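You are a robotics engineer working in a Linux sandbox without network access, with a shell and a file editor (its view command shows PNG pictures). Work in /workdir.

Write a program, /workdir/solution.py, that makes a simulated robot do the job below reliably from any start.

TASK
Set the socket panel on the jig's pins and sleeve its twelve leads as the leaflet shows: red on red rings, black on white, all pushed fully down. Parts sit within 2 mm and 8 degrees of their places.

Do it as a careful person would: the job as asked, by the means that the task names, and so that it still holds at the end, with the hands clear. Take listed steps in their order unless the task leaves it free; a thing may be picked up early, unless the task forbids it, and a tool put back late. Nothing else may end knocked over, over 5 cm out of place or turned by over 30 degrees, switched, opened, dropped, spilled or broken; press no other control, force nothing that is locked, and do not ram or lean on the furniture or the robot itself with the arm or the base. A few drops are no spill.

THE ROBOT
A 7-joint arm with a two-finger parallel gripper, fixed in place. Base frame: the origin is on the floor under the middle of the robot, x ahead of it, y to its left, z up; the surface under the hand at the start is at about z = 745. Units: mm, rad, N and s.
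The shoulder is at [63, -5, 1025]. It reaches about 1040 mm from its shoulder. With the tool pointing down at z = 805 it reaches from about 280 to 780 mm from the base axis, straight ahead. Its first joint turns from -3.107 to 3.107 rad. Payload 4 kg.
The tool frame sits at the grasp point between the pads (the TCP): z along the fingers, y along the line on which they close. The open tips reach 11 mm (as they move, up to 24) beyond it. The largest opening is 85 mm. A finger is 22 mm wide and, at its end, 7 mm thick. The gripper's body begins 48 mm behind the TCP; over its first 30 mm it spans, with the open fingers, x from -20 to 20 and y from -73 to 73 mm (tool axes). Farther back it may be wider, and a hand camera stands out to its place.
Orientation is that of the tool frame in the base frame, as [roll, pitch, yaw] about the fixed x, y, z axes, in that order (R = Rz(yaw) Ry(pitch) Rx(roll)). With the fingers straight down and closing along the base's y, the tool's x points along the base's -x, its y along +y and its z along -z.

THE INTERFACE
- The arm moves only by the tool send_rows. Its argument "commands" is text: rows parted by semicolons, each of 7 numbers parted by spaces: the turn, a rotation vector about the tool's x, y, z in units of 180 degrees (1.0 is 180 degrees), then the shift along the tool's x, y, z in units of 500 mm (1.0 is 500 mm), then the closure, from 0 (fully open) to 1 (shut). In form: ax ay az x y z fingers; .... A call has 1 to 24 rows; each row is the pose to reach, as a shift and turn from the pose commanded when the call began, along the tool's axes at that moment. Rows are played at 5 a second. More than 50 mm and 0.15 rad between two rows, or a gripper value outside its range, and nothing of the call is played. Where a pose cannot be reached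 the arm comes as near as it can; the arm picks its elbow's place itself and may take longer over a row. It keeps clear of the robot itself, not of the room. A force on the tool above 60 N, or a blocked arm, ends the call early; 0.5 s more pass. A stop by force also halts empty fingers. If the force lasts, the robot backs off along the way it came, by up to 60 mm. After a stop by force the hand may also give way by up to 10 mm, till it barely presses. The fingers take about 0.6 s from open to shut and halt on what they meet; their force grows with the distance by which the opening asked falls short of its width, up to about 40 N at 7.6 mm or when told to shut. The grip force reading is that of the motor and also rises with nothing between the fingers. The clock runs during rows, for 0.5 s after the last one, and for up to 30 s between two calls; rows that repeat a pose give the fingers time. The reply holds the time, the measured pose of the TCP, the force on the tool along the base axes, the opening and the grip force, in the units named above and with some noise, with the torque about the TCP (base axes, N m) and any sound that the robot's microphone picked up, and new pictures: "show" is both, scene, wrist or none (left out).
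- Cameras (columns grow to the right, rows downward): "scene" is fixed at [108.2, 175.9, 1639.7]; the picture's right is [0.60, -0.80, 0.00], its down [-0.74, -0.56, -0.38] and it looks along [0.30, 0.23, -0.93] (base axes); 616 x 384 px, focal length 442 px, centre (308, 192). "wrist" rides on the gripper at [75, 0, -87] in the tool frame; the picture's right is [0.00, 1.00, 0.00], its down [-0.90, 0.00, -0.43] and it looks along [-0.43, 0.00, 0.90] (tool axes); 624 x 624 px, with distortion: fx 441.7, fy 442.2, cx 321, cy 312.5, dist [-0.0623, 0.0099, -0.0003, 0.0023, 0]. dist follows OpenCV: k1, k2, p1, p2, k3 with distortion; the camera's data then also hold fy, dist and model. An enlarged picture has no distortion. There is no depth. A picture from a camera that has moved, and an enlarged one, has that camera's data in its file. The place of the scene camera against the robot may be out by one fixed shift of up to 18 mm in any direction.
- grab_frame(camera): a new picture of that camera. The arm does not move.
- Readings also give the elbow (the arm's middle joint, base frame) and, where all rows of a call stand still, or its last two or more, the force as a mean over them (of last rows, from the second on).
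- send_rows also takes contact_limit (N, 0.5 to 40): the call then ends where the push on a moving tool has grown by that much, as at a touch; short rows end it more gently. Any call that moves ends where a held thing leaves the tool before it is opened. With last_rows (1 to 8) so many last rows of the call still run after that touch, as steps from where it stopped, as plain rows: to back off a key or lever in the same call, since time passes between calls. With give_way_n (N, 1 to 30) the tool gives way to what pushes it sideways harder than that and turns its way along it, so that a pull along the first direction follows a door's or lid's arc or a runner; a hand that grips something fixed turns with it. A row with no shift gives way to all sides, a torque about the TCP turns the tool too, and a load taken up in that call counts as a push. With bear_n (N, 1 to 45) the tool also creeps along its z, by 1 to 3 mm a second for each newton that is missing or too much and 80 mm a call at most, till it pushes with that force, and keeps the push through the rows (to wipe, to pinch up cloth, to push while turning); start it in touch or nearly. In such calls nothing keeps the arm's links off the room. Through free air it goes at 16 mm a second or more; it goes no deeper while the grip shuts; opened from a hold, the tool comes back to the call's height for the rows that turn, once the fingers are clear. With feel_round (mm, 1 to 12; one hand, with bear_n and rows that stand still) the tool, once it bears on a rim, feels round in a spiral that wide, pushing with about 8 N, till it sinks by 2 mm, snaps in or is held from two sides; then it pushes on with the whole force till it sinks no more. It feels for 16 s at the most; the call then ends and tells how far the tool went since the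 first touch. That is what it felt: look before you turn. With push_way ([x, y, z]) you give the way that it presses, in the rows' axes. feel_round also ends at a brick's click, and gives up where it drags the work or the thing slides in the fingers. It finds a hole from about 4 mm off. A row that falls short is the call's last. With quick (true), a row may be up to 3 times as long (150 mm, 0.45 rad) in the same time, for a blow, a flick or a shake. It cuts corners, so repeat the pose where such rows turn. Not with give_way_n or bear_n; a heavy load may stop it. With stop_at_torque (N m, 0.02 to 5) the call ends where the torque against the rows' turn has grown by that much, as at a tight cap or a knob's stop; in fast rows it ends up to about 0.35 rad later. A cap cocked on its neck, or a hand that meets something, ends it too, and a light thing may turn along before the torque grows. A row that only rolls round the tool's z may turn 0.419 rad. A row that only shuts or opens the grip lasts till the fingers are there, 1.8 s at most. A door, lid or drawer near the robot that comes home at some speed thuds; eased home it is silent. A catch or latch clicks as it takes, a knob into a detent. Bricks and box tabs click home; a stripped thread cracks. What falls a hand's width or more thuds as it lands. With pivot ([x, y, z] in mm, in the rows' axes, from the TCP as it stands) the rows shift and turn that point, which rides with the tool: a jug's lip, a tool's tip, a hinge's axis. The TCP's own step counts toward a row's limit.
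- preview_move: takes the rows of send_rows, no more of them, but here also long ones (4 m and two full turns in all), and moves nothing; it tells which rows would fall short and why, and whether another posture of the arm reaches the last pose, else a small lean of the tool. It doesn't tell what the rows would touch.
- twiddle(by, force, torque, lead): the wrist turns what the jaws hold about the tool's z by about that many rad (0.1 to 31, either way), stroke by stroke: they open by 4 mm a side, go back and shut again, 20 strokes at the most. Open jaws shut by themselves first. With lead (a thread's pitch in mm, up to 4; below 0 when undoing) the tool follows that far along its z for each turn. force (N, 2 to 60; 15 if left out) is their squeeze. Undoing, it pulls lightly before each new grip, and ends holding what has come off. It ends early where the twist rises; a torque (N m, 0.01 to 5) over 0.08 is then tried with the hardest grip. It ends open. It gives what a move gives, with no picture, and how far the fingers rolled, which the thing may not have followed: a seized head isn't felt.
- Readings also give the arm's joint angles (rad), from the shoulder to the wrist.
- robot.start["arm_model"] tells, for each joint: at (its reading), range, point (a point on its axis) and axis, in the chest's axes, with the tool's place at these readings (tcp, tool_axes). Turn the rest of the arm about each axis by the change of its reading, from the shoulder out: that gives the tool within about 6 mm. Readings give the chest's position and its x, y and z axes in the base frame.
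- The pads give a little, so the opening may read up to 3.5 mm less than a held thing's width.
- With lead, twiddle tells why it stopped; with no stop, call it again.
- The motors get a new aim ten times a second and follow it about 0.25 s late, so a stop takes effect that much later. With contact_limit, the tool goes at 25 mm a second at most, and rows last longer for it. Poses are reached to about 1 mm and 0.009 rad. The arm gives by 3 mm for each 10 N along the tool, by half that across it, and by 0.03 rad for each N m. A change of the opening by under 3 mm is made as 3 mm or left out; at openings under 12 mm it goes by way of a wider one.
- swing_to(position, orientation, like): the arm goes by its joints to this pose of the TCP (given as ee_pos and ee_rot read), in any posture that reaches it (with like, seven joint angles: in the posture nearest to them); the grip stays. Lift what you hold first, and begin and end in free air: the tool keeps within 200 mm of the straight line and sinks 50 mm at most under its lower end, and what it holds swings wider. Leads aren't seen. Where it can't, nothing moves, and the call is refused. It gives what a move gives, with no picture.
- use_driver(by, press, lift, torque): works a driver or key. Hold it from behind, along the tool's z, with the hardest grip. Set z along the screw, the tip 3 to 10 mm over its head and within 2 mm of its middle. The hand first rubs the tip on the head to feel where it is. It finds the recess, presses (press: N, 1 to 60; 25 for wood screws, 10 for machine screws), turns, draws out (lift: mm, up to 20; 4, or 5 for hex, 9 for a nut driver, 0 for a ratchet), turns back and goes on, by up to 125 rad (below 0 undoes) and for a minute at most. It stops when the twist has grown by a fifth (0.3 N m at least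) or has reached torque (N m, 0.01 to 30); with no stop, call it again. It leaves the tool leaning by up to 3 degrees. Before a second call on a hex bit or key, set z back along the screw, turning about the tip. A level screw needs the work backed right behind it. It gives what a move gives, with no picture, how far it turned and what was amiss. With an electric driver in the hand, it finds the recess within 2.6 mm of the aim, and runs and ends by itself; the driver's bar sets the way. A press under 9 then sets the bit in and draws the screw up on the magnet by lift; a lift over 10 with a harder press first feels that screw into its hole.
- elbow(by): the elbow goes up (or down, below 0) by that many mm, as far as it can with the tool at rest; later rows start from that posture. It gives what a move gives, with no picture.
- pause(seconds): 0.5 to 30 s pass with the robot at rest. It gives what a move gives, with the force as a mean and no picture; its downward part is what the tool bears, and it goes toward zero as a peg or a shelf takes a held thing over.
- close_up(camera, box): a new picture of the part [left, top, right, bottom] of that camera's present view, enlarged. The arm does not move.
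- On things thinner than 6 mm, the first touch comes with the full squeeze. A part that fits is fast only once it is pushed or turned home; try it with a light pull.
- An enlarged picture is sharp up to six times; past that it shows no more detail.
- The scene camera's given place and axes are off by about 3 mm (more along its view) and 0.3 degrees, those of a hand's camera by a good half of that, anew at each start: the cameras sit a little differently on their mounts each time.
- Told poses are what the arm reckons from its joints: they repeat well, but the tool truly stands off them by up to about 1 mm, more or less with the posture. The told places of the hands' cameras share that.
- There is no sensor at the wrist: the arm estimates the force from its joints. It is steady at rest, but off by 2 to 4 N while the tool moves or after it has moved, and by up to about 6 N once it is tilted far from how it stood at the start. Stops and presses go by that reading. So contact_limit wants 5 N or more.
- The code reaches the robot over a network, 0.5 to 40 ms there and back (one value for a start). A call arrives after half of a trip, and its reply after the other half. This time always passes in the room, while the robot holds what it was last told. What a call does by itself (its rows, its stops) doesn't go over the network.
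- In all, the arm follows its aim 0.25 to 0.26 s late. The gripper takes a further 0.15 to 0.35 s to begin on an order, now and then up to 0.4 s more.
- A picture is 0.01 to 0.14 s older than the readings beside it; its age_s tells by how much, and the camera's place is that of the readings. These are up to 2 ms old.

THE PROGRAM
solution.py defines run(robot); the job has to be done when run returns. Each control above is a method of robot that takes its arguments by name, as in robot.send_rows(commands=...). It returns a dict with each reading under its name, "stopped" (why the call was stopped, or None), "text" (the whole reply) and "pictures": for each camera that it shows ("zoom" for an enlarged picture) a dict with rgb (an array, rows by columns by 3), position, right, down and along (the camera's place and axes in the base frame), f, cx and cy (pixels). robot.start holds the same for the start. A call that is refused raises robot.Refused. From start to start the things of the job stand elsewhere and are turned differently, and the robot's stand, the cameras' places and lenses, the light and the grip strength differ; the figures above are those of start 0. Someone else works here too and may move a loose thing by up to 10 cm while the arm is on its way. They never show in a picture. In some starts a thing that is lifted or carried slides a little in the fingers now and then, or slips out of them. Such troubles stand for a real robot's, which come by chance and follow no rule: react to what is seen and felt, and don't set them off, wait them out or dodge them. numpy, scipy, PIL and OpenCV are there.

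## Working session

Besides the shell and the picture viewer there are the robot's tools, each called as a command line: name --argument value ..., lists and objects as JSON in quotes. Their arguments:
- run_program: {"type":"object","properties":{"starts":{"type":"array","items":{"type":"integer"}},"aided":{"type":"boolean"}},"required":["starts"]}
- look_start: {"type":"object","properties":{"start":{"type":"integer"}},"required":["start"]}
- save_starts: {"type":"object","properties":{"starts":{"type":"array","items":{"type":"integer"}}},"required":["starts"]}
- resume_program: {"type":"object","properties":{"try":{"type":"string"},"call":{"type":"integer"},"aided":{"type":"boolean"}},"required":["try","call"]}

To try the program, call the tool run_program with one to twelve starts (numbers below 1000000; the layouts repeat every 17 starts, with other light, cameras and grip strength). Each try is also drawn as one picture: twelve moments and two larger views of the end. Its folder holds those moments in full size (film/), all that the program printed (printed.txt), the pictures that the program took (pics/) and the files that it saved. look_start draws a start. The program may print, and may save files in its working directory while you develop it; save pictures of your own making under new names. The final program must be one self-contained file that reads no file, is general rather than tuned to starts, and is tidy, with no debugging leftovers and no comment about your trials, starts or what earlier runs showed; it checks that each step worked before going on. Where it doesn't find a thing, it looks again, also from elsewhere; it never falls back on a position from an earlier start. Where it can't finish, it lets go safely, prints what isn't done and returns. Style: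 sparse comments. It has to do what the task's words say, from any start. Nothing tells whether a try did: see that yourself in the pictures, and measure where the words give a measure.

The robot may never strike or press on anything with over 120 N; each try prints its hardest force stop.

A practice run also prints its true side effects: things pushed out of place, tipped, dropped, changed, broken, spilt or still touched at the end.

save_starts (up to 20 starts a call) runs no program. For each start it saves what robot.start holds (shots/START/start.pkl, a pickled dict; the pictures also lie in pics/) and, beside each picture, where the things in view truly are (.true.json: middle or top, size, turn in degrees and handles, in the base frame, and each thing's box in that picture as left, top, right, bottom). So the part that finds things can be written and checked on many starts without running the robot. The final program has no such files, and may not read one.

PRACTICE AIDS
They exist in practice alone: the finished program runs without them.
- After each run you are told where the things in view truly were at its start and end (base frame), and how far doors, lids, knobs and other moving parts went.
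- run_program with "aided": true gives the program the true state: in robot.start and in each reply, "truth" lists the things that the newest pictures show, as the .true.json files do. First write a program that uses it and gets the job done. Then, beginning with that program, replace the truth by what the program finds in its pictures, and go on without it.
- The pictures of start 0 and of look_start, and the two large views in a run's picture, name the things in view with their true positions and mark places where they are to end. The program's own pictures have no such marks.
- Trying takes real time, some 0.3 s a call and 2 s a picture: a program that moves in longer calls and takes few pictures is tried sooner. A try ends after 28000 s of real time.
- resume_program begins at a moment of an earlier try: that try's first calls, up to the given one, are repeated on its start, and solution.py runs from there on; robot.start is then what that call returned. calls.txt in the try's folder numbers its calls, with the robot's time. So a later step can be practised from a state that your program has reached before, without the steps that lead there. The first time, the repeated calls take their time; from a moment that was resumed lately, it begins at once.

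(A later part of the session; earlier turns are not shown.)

```bash
cd /workdir && ls && wc -l src/*.py && cat src/a_head.py src/b_see.py src/c_fit.py
```

```text
dev.py
exp
geo.py
kin.py
lib0.py
mont.py
pics
res.py
runs
shots
solution.py
src
start0
t1.py
t10.py
t11.py
t12.py
t13.py
t14.py
t2.py
t3.py
t4.py
t5.py
t6.py
t7.py
t8.py
t9.py
v
   89 src/a_head.py
  124 src/b_see.py
   92 src/c_fit.py
  113 src/d_find.py
  231 src/e_arm.py
  150 src/f_world.py
  161 src/g_plan.py
  504 src/h_job.py
 1464 total
"""Sets the socket panel on the jig's pins and sleeves its twelve leads.

Lengths are in mm. A place is [x, y, z, heading, tilt]. For the hand, heading is the way its x axis
points and tilt leans the fingers towards it; for a thing, they are those of its long axis.
"""
import copy
import functools
import itertools

import cv2
import numpy as np
from scipy.spatial.transform import Rotation

rad = np.radians
UP = np.array([0, 0, 1.0, 0, 0])

TABLE = 745.0
JIG_SIZE, JIG_BASE, JIG_TOP, PIN_TOP = (226, 82), TABLE + 12, TABLE + 25, TABLE + 33
BLOCK_SIZE, BLOCK_X, RIB_SIZE = (18, 50), 87, (144, 4)
PINS = np.array([[-84.5, -12, 0], [84.5, -12, 0]])
PLATES, PLATE_TOP = (((87, 89), 2), ((151, 89), 4)), TABLE + 10
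PANEL_SIZE, PANEL_HEIGHT, BOARD = (180, 50), 11.5, 1.6
LEADS = np.array([[x, y, 0.0] for y in (-13, 13) for x in range(-65, 66, 26)])
LEAD_HEIGHT, RING = 23.5, 6.25
SLEEVE_LENGTH, SLEEVE_RADIUS, RESTING = 20.0, 3.5, 21.4
SLEEVES = {'red': 4, 'black': 8}
LEAFLET_WIDTH, LEAFLET_DEPTH, LEAFLET_HEIGHT, LEAFLET_LEAN = 420, 193, 265, rad(26)
CLUTTER_TOP = TABLE + 130
OPEN = 85.0
MAST_AZIMUTH = 1.85


class Trouble(Exception):
    """A step did not work."""


def wrap(angle):
    return (angle + np.pi) % (2 * np.pi) - np.pi


def unit(v):
    return v / np.linalg.norm(v, axis=-1, keepdims=True)


def direction(heading):
    return np.array([np.cos(heading), np.sin(heading), 0.0])


def axes(place):
    c, s, ct, st = np.cos(place[3]), np.sin(place[3]), np.cos(place[4]), np.sin(place[4])
    return np.array([[c * ct, -s, -c * st], [s * ct, c, -s * st], [st, 0, ct]])


def tool_axes(place):
    return axes(place) * [1, -1, -1]


def to_world(place, points):
    return np.asarray(points, float) @ axes(place).T + place[:3]


def to_local(place, points):
    return (np.asarray(points, float) - place[:3]) @ axes(place)


def tool_point(place, points):
    return np.asarray(points, float) @ tool_axes(place).T + place[:3]


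def hand_at(point, held, heading, tilt):
    """The hand's place that puts the tool point `held` at `point`."""
    place = np.array([0, 0, 0, heading, tilt], float)
    place[:3] = point - tool_point(place, held)
    return place


def corners(size, centre=(0, 0), z=0.0):
    return np.array([[centre[0] + i * size[0] / 2, centre[1] + j * size[1] / 2, z]
                     for i, j in ((-1, -1), (1, -1), (1, 1), (-1, 1))])


def apart(a, b):
    return float(np.hypot(a[0] - b[0], a[1] - b[1]))


def fingertip(opening):
    """How far the fingertips reach beyond the TCP."""
    return np.sqrt(57.15 ** 2 - (opening / 2 - 6) ** 2) - 33.05


# ---------------------------------------------------------------- pictures

class View:
    """A picture with its camera, and maps of how green, red, brown, black and white it is."""

    def __init__(self, picture, shift=0.0, level=None):
        self.centre = np.array(picture['position'], float) + shift
        self.axes = np.array([picture['right'], picture['down'], picture['along']], float)
        self.focal = np.array([picture['f'], picture.get('fy', picture['f'])], float)
        self.middle = np.array([picture['cx'], picture['cy']], float)
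        self.dist = np.array(picture.get('dist', np.zeros(5)), float)
        self.rgb = rgb = cv2.GaussianBlur(np.asarray(picture['rgb'], np.float32), (0, 0), 0.6)
        self.size = np.array(rgb.shape[1::-1])
        r, g, b = cv2.split(rgb)
        top, low = rgb.max(axis=2), rgb.min(axis=2)
        green = (g - np.maximum(r, b)) / (g + 12)
        self.level = level or float(np.median(g[green > 0.15]) if (green > 0.15).mean() > 0.03 else 125)
        self.maps = {
            'green': green,
            'red': np.minimum(r - g, r + b - 2 * g) / (r + 25),
            'brown': np.minimum(r - g, 2.5 * (g - b)) / (r + 25),
            'black': -np.log((top + 3 * (top - low) + 10) / self.level),
            'dark': -top / self.level,
            'white': low / self.level,
            'ring': r / self.level - 2 * green,
        }
        self.free = np.ones(rgb.shape[:2], np.float32)

    def project(self, points):
        v = (np.asarray(points, float) - self.centre) @ self.axes.T
        n = v[..., :2] / np.maximum(v[..., 2:], 1e-3)
        x, y = n[..., 0], n[..., 1]
        k1, k2, p1, p2, _ = self.dist
        r2 = np.minimum(x * x + y * y, 2.0)
        bend = np.stack([2 * p1 * x * y + p2 * (r2 + 2 * x * x), p1 * (r2 + 2 * y * y) + 2 * p2 * x * y], -1)
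        return (n * (1 + k1 * r2 + k2 * r2 * r2)[..., None] + bend) * self.focal + self.middle

    def seen_from(self, position, turn):
        view = copy.copy(self)
        view.centre, view.axes = (self.centre - position) @ turn, self.axes @ turn
        return view

    def scale(self, point):
        return self.focal[0] / ((point - self.centre) @ self.axes[2])

    def at_height(self, point, z):
        """Where the line of sight through a point is at height z."""
        return self.centre + (point - self.centre) * (z - self.centre[2]) / (point[2] - self.centre[2])

    def read(self, image, pixels):
        pixels = np.clip(pixels, -50, 5000).astype(np.float32)
        image = self.maps[image] if isinstance(image, str) else image
        flat = pixels if pixels.ndim == 3 else pixels.reshape(1, -1, 2)
        return cv2.remap(image, flat, None, cv2.INTER_LINEAR).reshape(pixels.shape[:-1] + image.shape[2:])

    def sample(self, image, points):
        return self.read(image, self.project(points))

    def sees(self, points):
        return self.sample(self.free, points) > 0.99

    def hide(self, points, radius):
        for point, pixel in zip(points, self.project(points)):
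            if (point - self.centre) @ self.axes[2] > 25 and np.abs(pixel).max() < 3000:
                cv2.circle(self.free, tuple(int(u) for u in pixel), int(radius * self.scale(point) + 1), 0, -1)


class Grid:
    """Square cells on the table round a point."""

    def __init__(self, centre, half, step):
        self.step, self.n = step, 2 * int(half / step) + 1
        self.origin = np.array(centre[:2], float) - step * (self.n // 2)

    def points(self, z):
        line = np.arange(self.n) * self.step
        x, y = np.meshgrid(self.origin[0] + line, self.origin[1] + line)
        return np.dstack([x, y, np.full_like(x, z)])

    def cells(self, points):
        return (np.asarray(points)[..., :2] - self.origin) / self.step

    def plan(self, views, z, name):
        """A map as seen from above at height z, averaged over the views, and where it is known."""
        points = self.points(z)
        total, count = np.zeros((2, self.n, self.n), np.float32)
        for view in views:
            pixels = view.project(points)
            seen = view.read(view.free, pixels) > 0.99
            total += view.read(name, pixels) * seen
            count += seen
        return total / np.maximum(count, 1), count > 0

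    def matches(self, image, template, reach, turns):
        """The best response of a template (a function of local x and y) per cell, and its heading."""
        line = np.arange(-int(reach / self.step), int(reach / self.step) + 1) * self.step
        x, y = np.meshgrid(line, line)
        best, heading = np.full(image.shape, -np.inf, np.float32), np.zeros(image.shape)
        for turn in turns:
            parts = template(x * np.cos(turn) + y * np.sin(turn), y * np.cos(turn) - x * np.sin(turn))
            means = [cv2.filter2D(image, -1, (part / part.sum()).astype(np.float32)) for part in parts]
            score = means[0] - np.max(means[1:], axis=0)
            heading[score > best] = turn
            best = np.maximum(best, score)
        return best, heading

    def peaks(self, score, heading, z, least, spacing, most):
        score, found = score.copy(), []
        while len(found) < most and score.max() > least:
            j, i = np.unravel_index(score.argmax(), score.shape)
            found.append((np.r_[self.origin + self.step * np.array([i, j]), z, heading[j, i], 0], float(score[j, i])))
            cv2.circle(score, (int(i), int(j)), int(spacing / self.step), -1e3, -1)
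        return found


def box(x, y, size, centre=(0, 0), soft=1.0):
    inside = np.minimum(size[0] / 2 - np.abs(x - centre[0]), size[1] / 2 - np.abs(y - centre[1]))
    return np.clip(inside / soft + 0.5, 0, 1)


def ramp(image, low, high):
    return np.clip((image - low) / (high - low), 0, 1).astype(np.float32)


# ---------------------------------------------------------------- fitting outlines

def segment(a, b, inner, spacing=2.0):
    """Edge samples: each is a point, the edge's direction there, and a point on its inner side."""
    a, b = np.array(a, float), np.array(b, float)
    count = max(2, int(np.linalg.norm(b - a) / spacing))
    points = a + (np.arange(count)[:, None] + 0.5) / count * (b - a)
    return np.stack(np.broadcast_arrays(points, unit(b - a), np.array(inner, float)), 1)


def rectangle(size, centre=(0, 0), z=0.0):
    c = corners(size, centre, z)
    return np.concatenate([segment(c[i - 1], c[i], [*centre, z])[1:-1] for i in range(4)])


def circle(centre, radius, count=32):
    a = np.arange(count) * 2 * np.pi / count
    out = np.c_[np.cos(a), np.sin(a), 0 * a]
    return np.stack(np.broadcast_arrays(centre + radius * out, np.cross([0, 0, 1], out), centre), 1)


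def sleeve_outline(eye):
    """The silhouette of a sleeve that lies along x, seen from eye."""
    half, radius = SLEEVE_LENGTH / 2, SLEEVE_RADIUS
    parts = []
    for end in (-1, 1):
        rim = circle(np.array([0, 0, end * (half - 0.15)]), radius - 0.1, 48)[:, :, [2, 0, 1]]
        sight = eye - rim[:, 0]
        side_seen = (sight * rim[:, 0])[:, 1:].sum(axis=1) > 0
        rim[:, 2] = 0
        parts.append(rim[side_seen != (end * sight[:, 0] > 0)])
    across = np.hypot(eye[1], eye[2])
    for sign in (-1, 1):
        a = np.arctan2(eye[2], eye[1]) + sign * np.arccos(min(1.0, radius / across))
        y, z = radius * np.cos(a), radius * np.sin(a)
        parts.append(segment([1 - half, y, z], [half - 1, y, z], [0, 0, 0], 0.7))
    return np.concatenate(parts)


def find_edges(view, name, pixels, normals, reach):
    """How far out along each normal the map falls most steeply, and whether there is an edge at all."""
    steps = np.arange(-int(2 * reach) - 3, int(2 * reach) + 4) / 2
    profile = view.read(name, pixels[:, None] + steps[:, None] * normals[:, None])
    fall = (profile[:, :-6] - profile[:, 6:]) * (1 - 0.4 * (steps[3:-3] / reach) ** 2)
    found = steps[3:-3][fall.argmax(axis=1)]
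    for _ in range(2):
        window = found[:, None] + np.linspace(-2.5, 2.5, 11)
        colour = view.read(view.rgb, pixels[:, None] + window[..., None] * normals[:, None])
        step = colour[:, 0] - colour[:, -1]
        share = np.einsum('nkc,nc->nk', colour - colour[:, -1:], step) / ((step ** 2).sum(axis=1)[:, None] + 1)
        found = found + np.clip((share.sum(axis=1) - 5.5) / 2, -1.5, 1.5)
    clear = view.read(view.free, pixels + found[:, None] * normals) > 0.99
    return found, clear & (fall.max(axis=1) > 0.08) & (np.linalg.norm(step, axis=1) > 0.1 * view.level)


def fit(views, outline, name, guess, spread, reaches):
    """Shifts and turns a place, by about `spread` at most, till its outline lies on the views' edges.

    Returns the place and the share of the outline in sight that was found.
    """
    place, spread, swell = np.array(guess, float), np.r_[spread, 0.25], 0.0
    for reach in reaches:
        slopes, misses, widths, in_sight = [], [], [], 0
        for view in views:
            edge = outline(to_local(place, view.centre)) if callable(outline) else outline
            edge = edge[view.sees(to_world(place, edge[:, 0]))] if len(edge) else edge
            if not len(edge):
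                continue
            pixels = view.project(to_world(place, edge[:, 0]))
            normals = unit(view.project(to_world(place, edge[:, 0] + 0.05 * edge[:, 1])) - pixels)[:, ::-1] * [1, -1]
            outward = pixels - view.project(to_world(place, edge[:, 2]))
            normals *= np.where((outward * normals).sum(axis=1) < 0, -1, 1)[:, None]
            width = max(reach * view.scale(to_world(place, edge[:, 0].mean(axis=0))), 1.5)
            found, good = find_edges(view, name, pixels, normals, width)
            moved = [((view.project(to_world(place + 1e-3 * d, edge[:, 0])) - pixels) * normals).sum(axis=1) * 1e3
                     for d in np.eye(5)]
            slopes.append(np.c_[np.transpose(moved), np.ones(len(edge))][good] * spread)
            misses.append(found[good] - swell)
            widths.append(np.full(good.sum(), width))
            in_sight += len(edge)
        if sum(map(len, misses)) < 8:
            return place, 0.0
        slopes, misses, widths = map(np.concatenate, (slopes, misses, widths))
        strayed = np.r_[place - guess, swell] / np.maximum(spread, 1e-9)
        change = np.zeros(6)
        for narrow in (1, 0.5, 0.3, 0.2, 0.2):
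            weight = 1 / (1 + ((misses - slopes @ change) / np.maximum(widths * narrow, 0.4)) ** 2) ** 2
            change = np.linalg.solve(slopes.T * weight @ slopes + np.eye(6), slopes.T @ (weight * misses) - strayed)
        place, swell = place + (change * spread)[:5], swell + change[5] * spread[5]
    return place, float((np.abs(misses - slopes @ change) < np.maximum(0.5 * widths, 1.0)).sum() / in_sight)
```

```bash
cd /workdir && cat src/d_find.py src/e_arm.py
```

```text
# ---------------------------------------------------------------- finding the things

JIG_OUTLINE = np.concatenate([rectangle(BLOCK_SIZE, (x, 0)) for x in (-BLOCK_X, BLOCK_X)] + [rectangle(RIB_SIZE)])
RINGS_OUTLINE = np.concatenate([circle(lead, RING) for lead in LEADS])
HALF_TURN = np.array([0, 0, 0, np.pi, 0])


def turned_to_dark(views, place, name, sign):
    """The place or its half turn: the one where the pin places stand out more on that map."""
    def contrast(p):
        spots = to_world(p, (PINS[:, None] + corners((2, 2))).reshape(-1, 3))
        return sign * np.mean(np.concatenate([view.sample(name, spots)[view.sees(spots)] for view in views]))
    return max(place, place + HALF_TURN, key=contrast)


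def find_jig(views):
    def template(x, y):
        blocks = box(np.abs(x), y, (14, 46), (BLOCK_X, 0), 4)
        return (box(x, y, (220, 76), soft=4) - box(np.abs(x), y, (28, 60), (BLOCK_X, 0), 4),
                box(x, y, (256, 112), soft=4) - box(x, y, (234, 90), soft=4), 0.001 + blocks)
    grid = Grid(np.mean([view.centre for view in views], axis=0), 520, 4)
    brown, _ = grid.plan(views, JIG_BASE, 'brown')
    score, heading = grid.matches(ramp(brown, 0.06, 0.16), template, 142, rad(np.arange(0, 180, 3)))
    for guess, _ in grid.peaks(score, heading, JIG_TOP, 0.25, 60, 3):
        place, share = fit(views, JIG_OUTLINE, 'white', guess, [8, 8, 2, 0.1, 0], (9, 5, 2, 1))
        if share > 0.6 and any(view.sees(to_world(place, corners((190, 50)))).all() for view in views):
            return turned_to_dark(views, place, 'white', -1)
    return None


def find_plates(views, jig):
    grid = Grid(jig, 480, 3)
    grey = ramp(grid.plan(views, PLATE_TOP, 'white')[0], 0.7, 0.95) * ramp(grid.plan(views, PLATE_TOP, 'green')[0], 0.12, 0.06)
    plates = []
    for size, columns in PLATES:
        def template(x, y):
            rim = box(x, y, np.add(size, 20), soft=3) - box(x, y, np.add(size, 4), soft=3)
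            return box(x, y, size, soft=3), rim * (np.abs(x) > size[0] / 2), rim * (np.abs(y) > size[1] / 2)
        score, heading = grid.matches(grey, template, 104, jig[3] + rad(np.arange(-45, 45, 3)))
        for guess, _ in grid.peaks(score, heading, PLATE_TOP, 0.68, 100, 1):
            plates.append((fit(views, rectangle(size), 'white', guess, [4, 4, 0, 0.05, 0], (4, 2, 1))[0], size, columns))
    return plates


def find_leaflet(views):
    """The middle of the leaflet's foot; it leans back along the place's y."""
    def template(x, y):
        return (box(x, y, (LEAFLET_WIDTH, 20), (0, 10), 4), box(x, y, (LEAFLET_WIDTH, 12), (0, -6), 4),
                box(np.abs(x), y, (20, 12), (LEAFLET_WIDTH / 2 + 10, 6), 4))
    grid = Grid(np.mean([view.centre for view in views], axis=0), 620, 4)
    paper = ramp(grid.plan(views, TABLE, 'white')[0], 0.9, 1.3)
    facing = np.arctan2(grid.origin[1] + 620, grid.origin[0] + 620) - np.pi / 2
    score, heading = grid.matches(paper, template, 236, facing + rad(np.arange(-60, 60, 1.5)))
    foot = segment([-LEAFLET_WIDTH / 2, 0, 0], [LEAFLET_WIDTH / 2, 0, 0], [0, 50, 0], 5)
    for guess, _ in grid.peaks(score, heading, TABLE, 0.6, 100, 1):
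        return fit(views, foot, 'white', guess, [4, 4, 0, 0.03, 0], (6, 3))[0]
    return None


def find_panel(views, near, half, z):
    def template(x, y):
        distance = np.min([np.hypot(x - lead[0], y - lead[1]) for lead in LEADS], axis=0)
        rings = np.clip(RING - distance, 0, 1)
        return rings, box(x, y, (170, 50)) * np.clip(distance - RING - 2, 0, 1)
    grid = Grid(near, half, 3)
    image = ramp(grid.plan(views, z, 'ring')[0], 0.5, 1.2)
    score, heading = grid.matches(image, template, 90, rad(np.arange(0, 180, 3)))
    for guess, _ in grid.peaks(score, heading, z, 0.35, 60, 3):
        place, share = fit(views, RINGS_OUTLINE, 'ring', guess, [4, 4, 3, 0.05, 0], (4, 2, 1, 1))
        if share > 0.5:
            return turned_to_dark(views, place, 'black', 1)
    return None


def spot_sleeves(view, near, half, z):
    """Sleeves that seem to lie at height z: a list of colour, place and score."""
    def template(x, y):
        return (box(x, y, (18, 5.5), soft=1.5), box(x, y, (18, 2.5), (0, 6.5), 1.5), box(x, y, (18, 2.5), (0, -6.5), 1.5),
                box(np.abs(x), y, (3, 6), (13.5, 0), 1.5))
    grid = Grid(near, half, 1.5)
    found = []
    for colour, low, high in (('red', 0.2, 0.42), ('black', -0.35, 0.15)):
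        image, known = grid.plan([view], z, colour)
        score, heading = grid.matches(ramp(image, low, high), template, 16.5, rad(np.arange(0, 180, 15)))
        score[cv2.erode(known.astype(np.uint8), np.ones((11, 11), np.uint8)) == 0] = 0
        found += [(colour, place, value) for place, value in grid.peaks(score, heading, z, 0.3, 5, 60)]
    return found


def centre_line(place, count=9):
    return to_world(place, np.linspace(-7, 7, count)[:, None] * [1, 0, 0])


def has_colour(views, colour, place):
    inside = to_world(place, [[x, y, 0] for x in range(-7, 8, 2) for y in (-2, -1, 1, 2)])
    seen = [[np.median(view.sample(name, inside)[view.sees(inside)]) for name in ('red', 'green', 'brown', 'black')]
            for view in views if view.sees(inside).mean() > 0.5]
    if not seen:
        return False
    red, green, brown, black = np.median(seen, axis=0)
    return red > 0.3 if colour == 'red' else abs(green) < 0.12 and brown < 0.09 and black > -0.5


def find_fingers(views):
    """How far the open fingers seem to be from where they are, in views given in the tool's axes."""
    half, tip = OPEN / 2, fingertip(OPEN)
    edges = np.concatenate([segment([-6, half, tip], [5, half, tip], [0, half, 0], 0.5),
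                            segment([-11, half, tip - 7], [-11, half, tip - 30], [0, half, 0], 1.0),
                            segment([10.3, half + 1, tip - 1.8], [10.3, half + 5, tip - 1.8], [0, half + 3, 0], 0.2)])
    place, share = fit(views, np.concatenate([edges, edges * [1, -1, 1]]), 'dark', np.zeros(5), [3, 3, 3, 0, 0], (3.5, 2, 1, 0.6))
    return place[:3] if share > 0.4 else None


# ---------------------------------------------------------------- the arm

def shell(x, y, z, spacing):
    """Points on the faces of a box in the tool's axes and of its mirror image."""
    lines = [np.linspace(a, b, int(abs(b - a) / spacing) + 2) for a, b in (x, y, z)]
    points = np.stack(np.meshgrid(*lines), -1).reshape(-1, 3)
    points = points[((points == points.min(axis=0)) | (points == points.max(axis=0))).any(axis=1)]
    return np.r_[points, points * [1, -1, 1]]


@functools.cache
def finger_points(opening, closed, spacing=1.5):
    """The room that the fingers take while they shut from one opening to another."""
    tip, half = fingertip(closed), opening / 2
    return np.r_[shell((-11, 11), (closed / 2, half + 7), (tip - 37, tip), spacing),
                 shell((-7.2, 7.2), (half + 7, half + 13.5), (tip - 37, fingertip(opening) - 5.2), spacing)]


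@functools.cache
def linkage_points(opening):
    tip, half = fingertip(opening), opening / 2
    return np.r_[shell((-13, 13), (half, half + 17), (tip - 45, tip - 37), 5),
                 shell((-13, 13), (half * 0.75, half + 30), (tip - 60, tip - 45), 5),
                 shell((-17, 17), (half * 0.6, 60 + opening / 7), (-66, tip - 62), 5)]


@functools.cache
def hand_points(opening):
    """The whole hand with its cameras, and the wrist."""
    a, z = np.meshgrid(np.linspace(0, 2 * np.pi, 24), np.arange(-80, -350, -15))
    radius = np.where(z > -230, 39, 52)
    camera = shell((0, 24), (0, 12.5), (-26, 0), 12) @ Rotation.from_euler('y', -25, degrees=True).as_matrix().T
    return np.r_[linkage_points(opening)[::5],
                 shell((-20, 20), (0, 64 + opening / 9), (-100, -50), 14),
                 shell((-53, -30), (0, 17), (-120, -83), 14),
                 shell((30, 82), (0, 46), (-165, -137), 14),
                 shell((30, 80), (0, 12.5), (-137, -98), 14),
                 camera + [68, 0, -92],
                 np.c_[(radius * np.cos(a)).ravel(), (radius * np.sin(a)).ravel(), z.ravel()]]


def line(start, end, step=35.0, turn=0.125):
    change = end - start
    count = max(1, int(np.ceil(max(np.linalg.norm(change[:3]) / step, np.hypot(change[3], change[4]) / turn))))
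    return [start + change * (i + 1) / count for i in range(count)]


class Arm:
    """Keeps track of the pose last commanded, which all rows count from."""

    def __init__(self, robot):
        self.robot = robot
        model = robot.start['arm_model']
        points = np.array(model['point']) @ np.array(robot.start['chest axes']) + robot.start['chest position']
        self.shoulder = np.r_[points[0, :2], points[1, 2]]
        self.links = (np.linalg.norm(points[3] - points[1]), np.linalg.norm(points[5] - points[3]),
                      np.linalg.norm(np.subtract(model['tcp'], model['point'][5])))
        self.low, self.high = np.array(model['range']).T
        self.opening, self.shift, self.level = OPEN, np.zeros(3), None
        self.note(robot.start)
        self.aim, self.aim_axes = self.place, self.axes
        self.lens = View(robot.start['pictures']['wrist']).seen_from(self.position, self.axes)

    def note(self, reply):
        self.reply, self.width, self.joints = reply, reply['width'], np.array(reply['joint angles'])
        self.locate(np.array(reply['ee_pos'], float), Rotation.from_euler('xyz', reply['ee_rot']).as_matrix())

    def locate(self, position, turn):
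        self.position, self.axes = position, turn
        self.place = np.r_[position, np.arctan2(turn[0, 1], -turn[1, 1]), np.arctan2(turn[2, 0], -turn[2, 2])]

    def where(self, points):
        return np.asarray(points, float) @ self.axes.T + self.position

    def azimuth(self, place):
        return np.arctan2(place[1] - self.shoulder[1], place[0] - self.shoulder[0])

    def posture(self, place):
        """Joint angles for a place with the elbow up, and how far they are from the joints' ends."""
        upper, fore, hand = self.links
        turn = tool_axes(place)
        wrist = place[:3] - hand * turn[:, 2] - self.shoulder
        span = np.linalg.norm(wrist)
        if not abs(upper - fore) < span < upper + fore:
            return None, -1.0
        bend = np.arccos((span ** 2 - upper ** 2 - fore ** 2) / (2 * upper * fore))
        lean = np.arccos((span ** 2 + upper ** 2 - fore ** 2) / (2 * span * upper))
        side = unit(np.cross([0, 0, 1], wrist))
        swivel = np.linspace(-0.45, 0.45, 7)[:, None]
        z = np.cos(lean) * unit(wrist) + np.sin(lean) * (np.cos(swivel) * np.cross(unit(wrist), side) + np.sin(swivel) * side)
        y = unit(np.cross(z, wrist))
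        arm = Rotation.from_matrix(np.stack([np.cross(y, z), y, z], axis=2))
        rest = (arm * Rotation.from_rotvec([0, bend, 0])).inv() * Rotation.from_matrix(turn * [-1, -1, 1])
        a, b = arm.as_euler('ZYZ'), rest.as_euler('ZYZ')
        angles = np.c_[a[:, :2], -a[:, 2], np.full(len(a), bend), -b[:, 0], b[:, 1], -b[:, 2]]
        room = np.minimum(np.minimum(angles - self.low, self.high - angles).min(axis=1), angles[:, 5] - 0.1)
        room = np.minimum(room, min(bend - 0.25, MAST_AZIMUTH - np.arctan2(wrist[1], wrist[0])))
        best = np.argmax(np.minimum(room, 0.4) - 0.2 * np.abs(swivel[:, 0]))
        return angles[best], float(room[best])

    def unwrapped(self, goal):
        """The goal, with a heading that is reached from here without passing the end of the last joint."""
        def wound(place, joint):
            return self.azimuth(place) + joint + wrap(place[3] - self.azimuth(place) - joint)
        goal = np.array(goal, float)
        angles, _ = self.posture(goal)
        turn = wound(goal, 0 if angles is None else angles[6]) - wound(self.aim, self.joints[6])
        goal[3] = self.aim[3] + (wrap(turn) if abs(wrap(turn)) < 0.1 else turn)
        return goal

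    def commands(self, places):
        rows, turn = [], np.zeros(3)
        for place in places:
            short = Rotation.from_matrix(self.aim_axes.T @ tool_axes(place)).as_rotvec() / np.pi
            long = short * (1 - 2 / max(np.linalg.norm(short), 1e-6))
            turn = long if np.linalg.norm(turn) > 0.5 and long @ turn > short @ turn else short
            shift = (place[:3] - self.aim[:3]) @ self.aim_axes / 500
            rows.append(' '.join(f'{v:.6f}' for v in (*turn, *shift, 1 - self.opening / OPEN)))
        return '; '.join(rows)

    def can_follow(self, places):
        some = [places[i] for i in sorted(set(np.linspace(0, len(places) - 1, 24).round().astype(int)))]
        return not self.robot.preview_move(commands=self.commands(some)).get('would fall short')

    def play(self, places, **options):
        """Follows the places; returns False where a touch ended that."""
        for i in range(0, len(places), 22):
            part = places[i:i + 22]
            self.note(self.robot.send_rows(commands=self.commands(part), **options))
            short = 'out of reach' in self.reply['text']
            if short or (self.reply['stopped'] and not options):
                self.aim, self.aim_axes = self.place, self.axes
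                raise Trouble('the arm fell short' if short else f"the arm was stopped: {self.reply['stopped']}")
            way = part[-1] - self.aim
            if self.reply['stopped'] and way[:3].any():
                way[3] = wrap(way[3])
                self.aim = self.aim + way * ((self.position - self.aim[:3]) @ way[:3]) / (way[:3] @ way[:3])
            else:
                self.aim = part[-1].copy()
            self.aim_axes = tool_axes(self.aim)
            if self.reply['stopped']:
                return False
        return True

    def move(self, goal, step=35.0):
        places = line(self.aim, self.unwrapped(goal), step)
        self.play(places + places[-1:] * 2)

    def feel(self, goal, step=1.5, limit=6.0):
        """Moves slowly towards goal; returns whether something was touched on the way."""
        return not self.play(line(self.aim, self.unwrapped(goal), step), contact_limit=limit)

    def lower(self, goal, point, free, feeling=()):
        """Comes down on goal by way of some heights, each step making up for the last one's error at a tool point.

        Returns how high above its goal that point is at the end, and whether a feeling step touched something.
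        """
        bias, touched = np.zeros(5), False
        for height in (*free, *feeling):
            wanted = goal + UP * height
            if height in free:
                self.move(wanted + bias, 15)
            elif touched := self.feel(wanted + bias):
                break
            bias[:3] += tool_point(wanted, point) - self.where(point)
            bias[3:] += wrap(wanted - self.place)[3:]
        return (self.where(point) - tool_point(goal, point))[2], touched

    def rise(self, height, step=15.0):
        self.move(self.aim + UP * height, step)

    def swing(self, goal):
        angles = Rotation.from_matrix(tool_axes(goal)).as_euler('xyz')
        try:
            self.note(self.robot.swing_to(position=goal[:3].tolist(), orientation=angles.tolist(),
                                          like=self.posture(goal)[0].tolist()))
        except self.robot.Refused:
            return
        self.aim, self.aim_axes = self.place, self.axes

    def raise_elbow(self):
        wanted, _ = self.posture(self.aim)
        if wanted is not None and self.joints[1] > 0 and abs(self.joints[2] - wanted[2]) > 0.6:
            self.note(self.robot.elbow(by=300))

    def unwind(self, goal):
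        """Goes to goal from any posture; a shoulder that is folded backwards is swung round first."""
        if self.joints[1] < 0:
            self.move(self.aim + UP * max(0, goal[2] + 20 - self.aim[2]))
            for azimuth, radius in itertools.product(self.azimuth(self.aim) + np.array([0, 0.3, -0.3]), (500, 420, 340)):
                if self.joints[1] < 0:
                    self.swing(np.r_[self.shoulder[:2] + radius * direction(azimuth)[:2], goal[2] + 20, azimuth, 0])
        self.move(goal)
        self.raise_elbow()

    def grip(self, opening):
        if opening != self.opening:
            self.opening = opening
            self.play([self.aim] * 3)

    def view(self, picture):
        view = View(picture, self.axes @ self.shift, self.level)
        turn = view.axes.T @ self.lens.axes
        self.locate(picture['position'] - turn @ self.lens.centre, turn)
        opening = max(0, round(self.width))
        view.hide(self.where(finger_points(opening, opening, 3)), 1.6)
        view.hide(self.where(np.r_[linkage_points(opening), shell((0, 19), (0, 32), (-60, -56), 4)]), 3)
        return view

    def look(self):
        return self.view(self.robot.grab_frame(camera='wrist')['pictures']['wrist'])

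    def zoom(self, point, across):
        """An enlarged picture that spans about so many mm round a point."""
        lens = self.lens.seen_from(-self.position @ self.axes, self.axes.T)
        half = np.clip(across / 2 * lens.scale(point), 52, lens.size.min() / 2)
        middle = np.clip(lens.project(point), half, lens.size - half)
        frame = [int(v) for v in (*(middle - half), *(middle + half))]
        return self.view(self.robot.close_up(camera='wrist', box=frame)['pictures']['zoom'])

    def calibrate(self, view):
        """Takes the light level from a view of the table, and the camera's true place from the open fingers in it."""
        self.level = view.level
        bare = view.seen_from(self.position, self.axes)
        bare.free = np.ones_like(view.free)
        offset = find_fingers([bare])
        if offset is not None:
            self.shift = self.shift - offset
            view.centre = view.centre - self.axes @ offset
        return offset is not None
```

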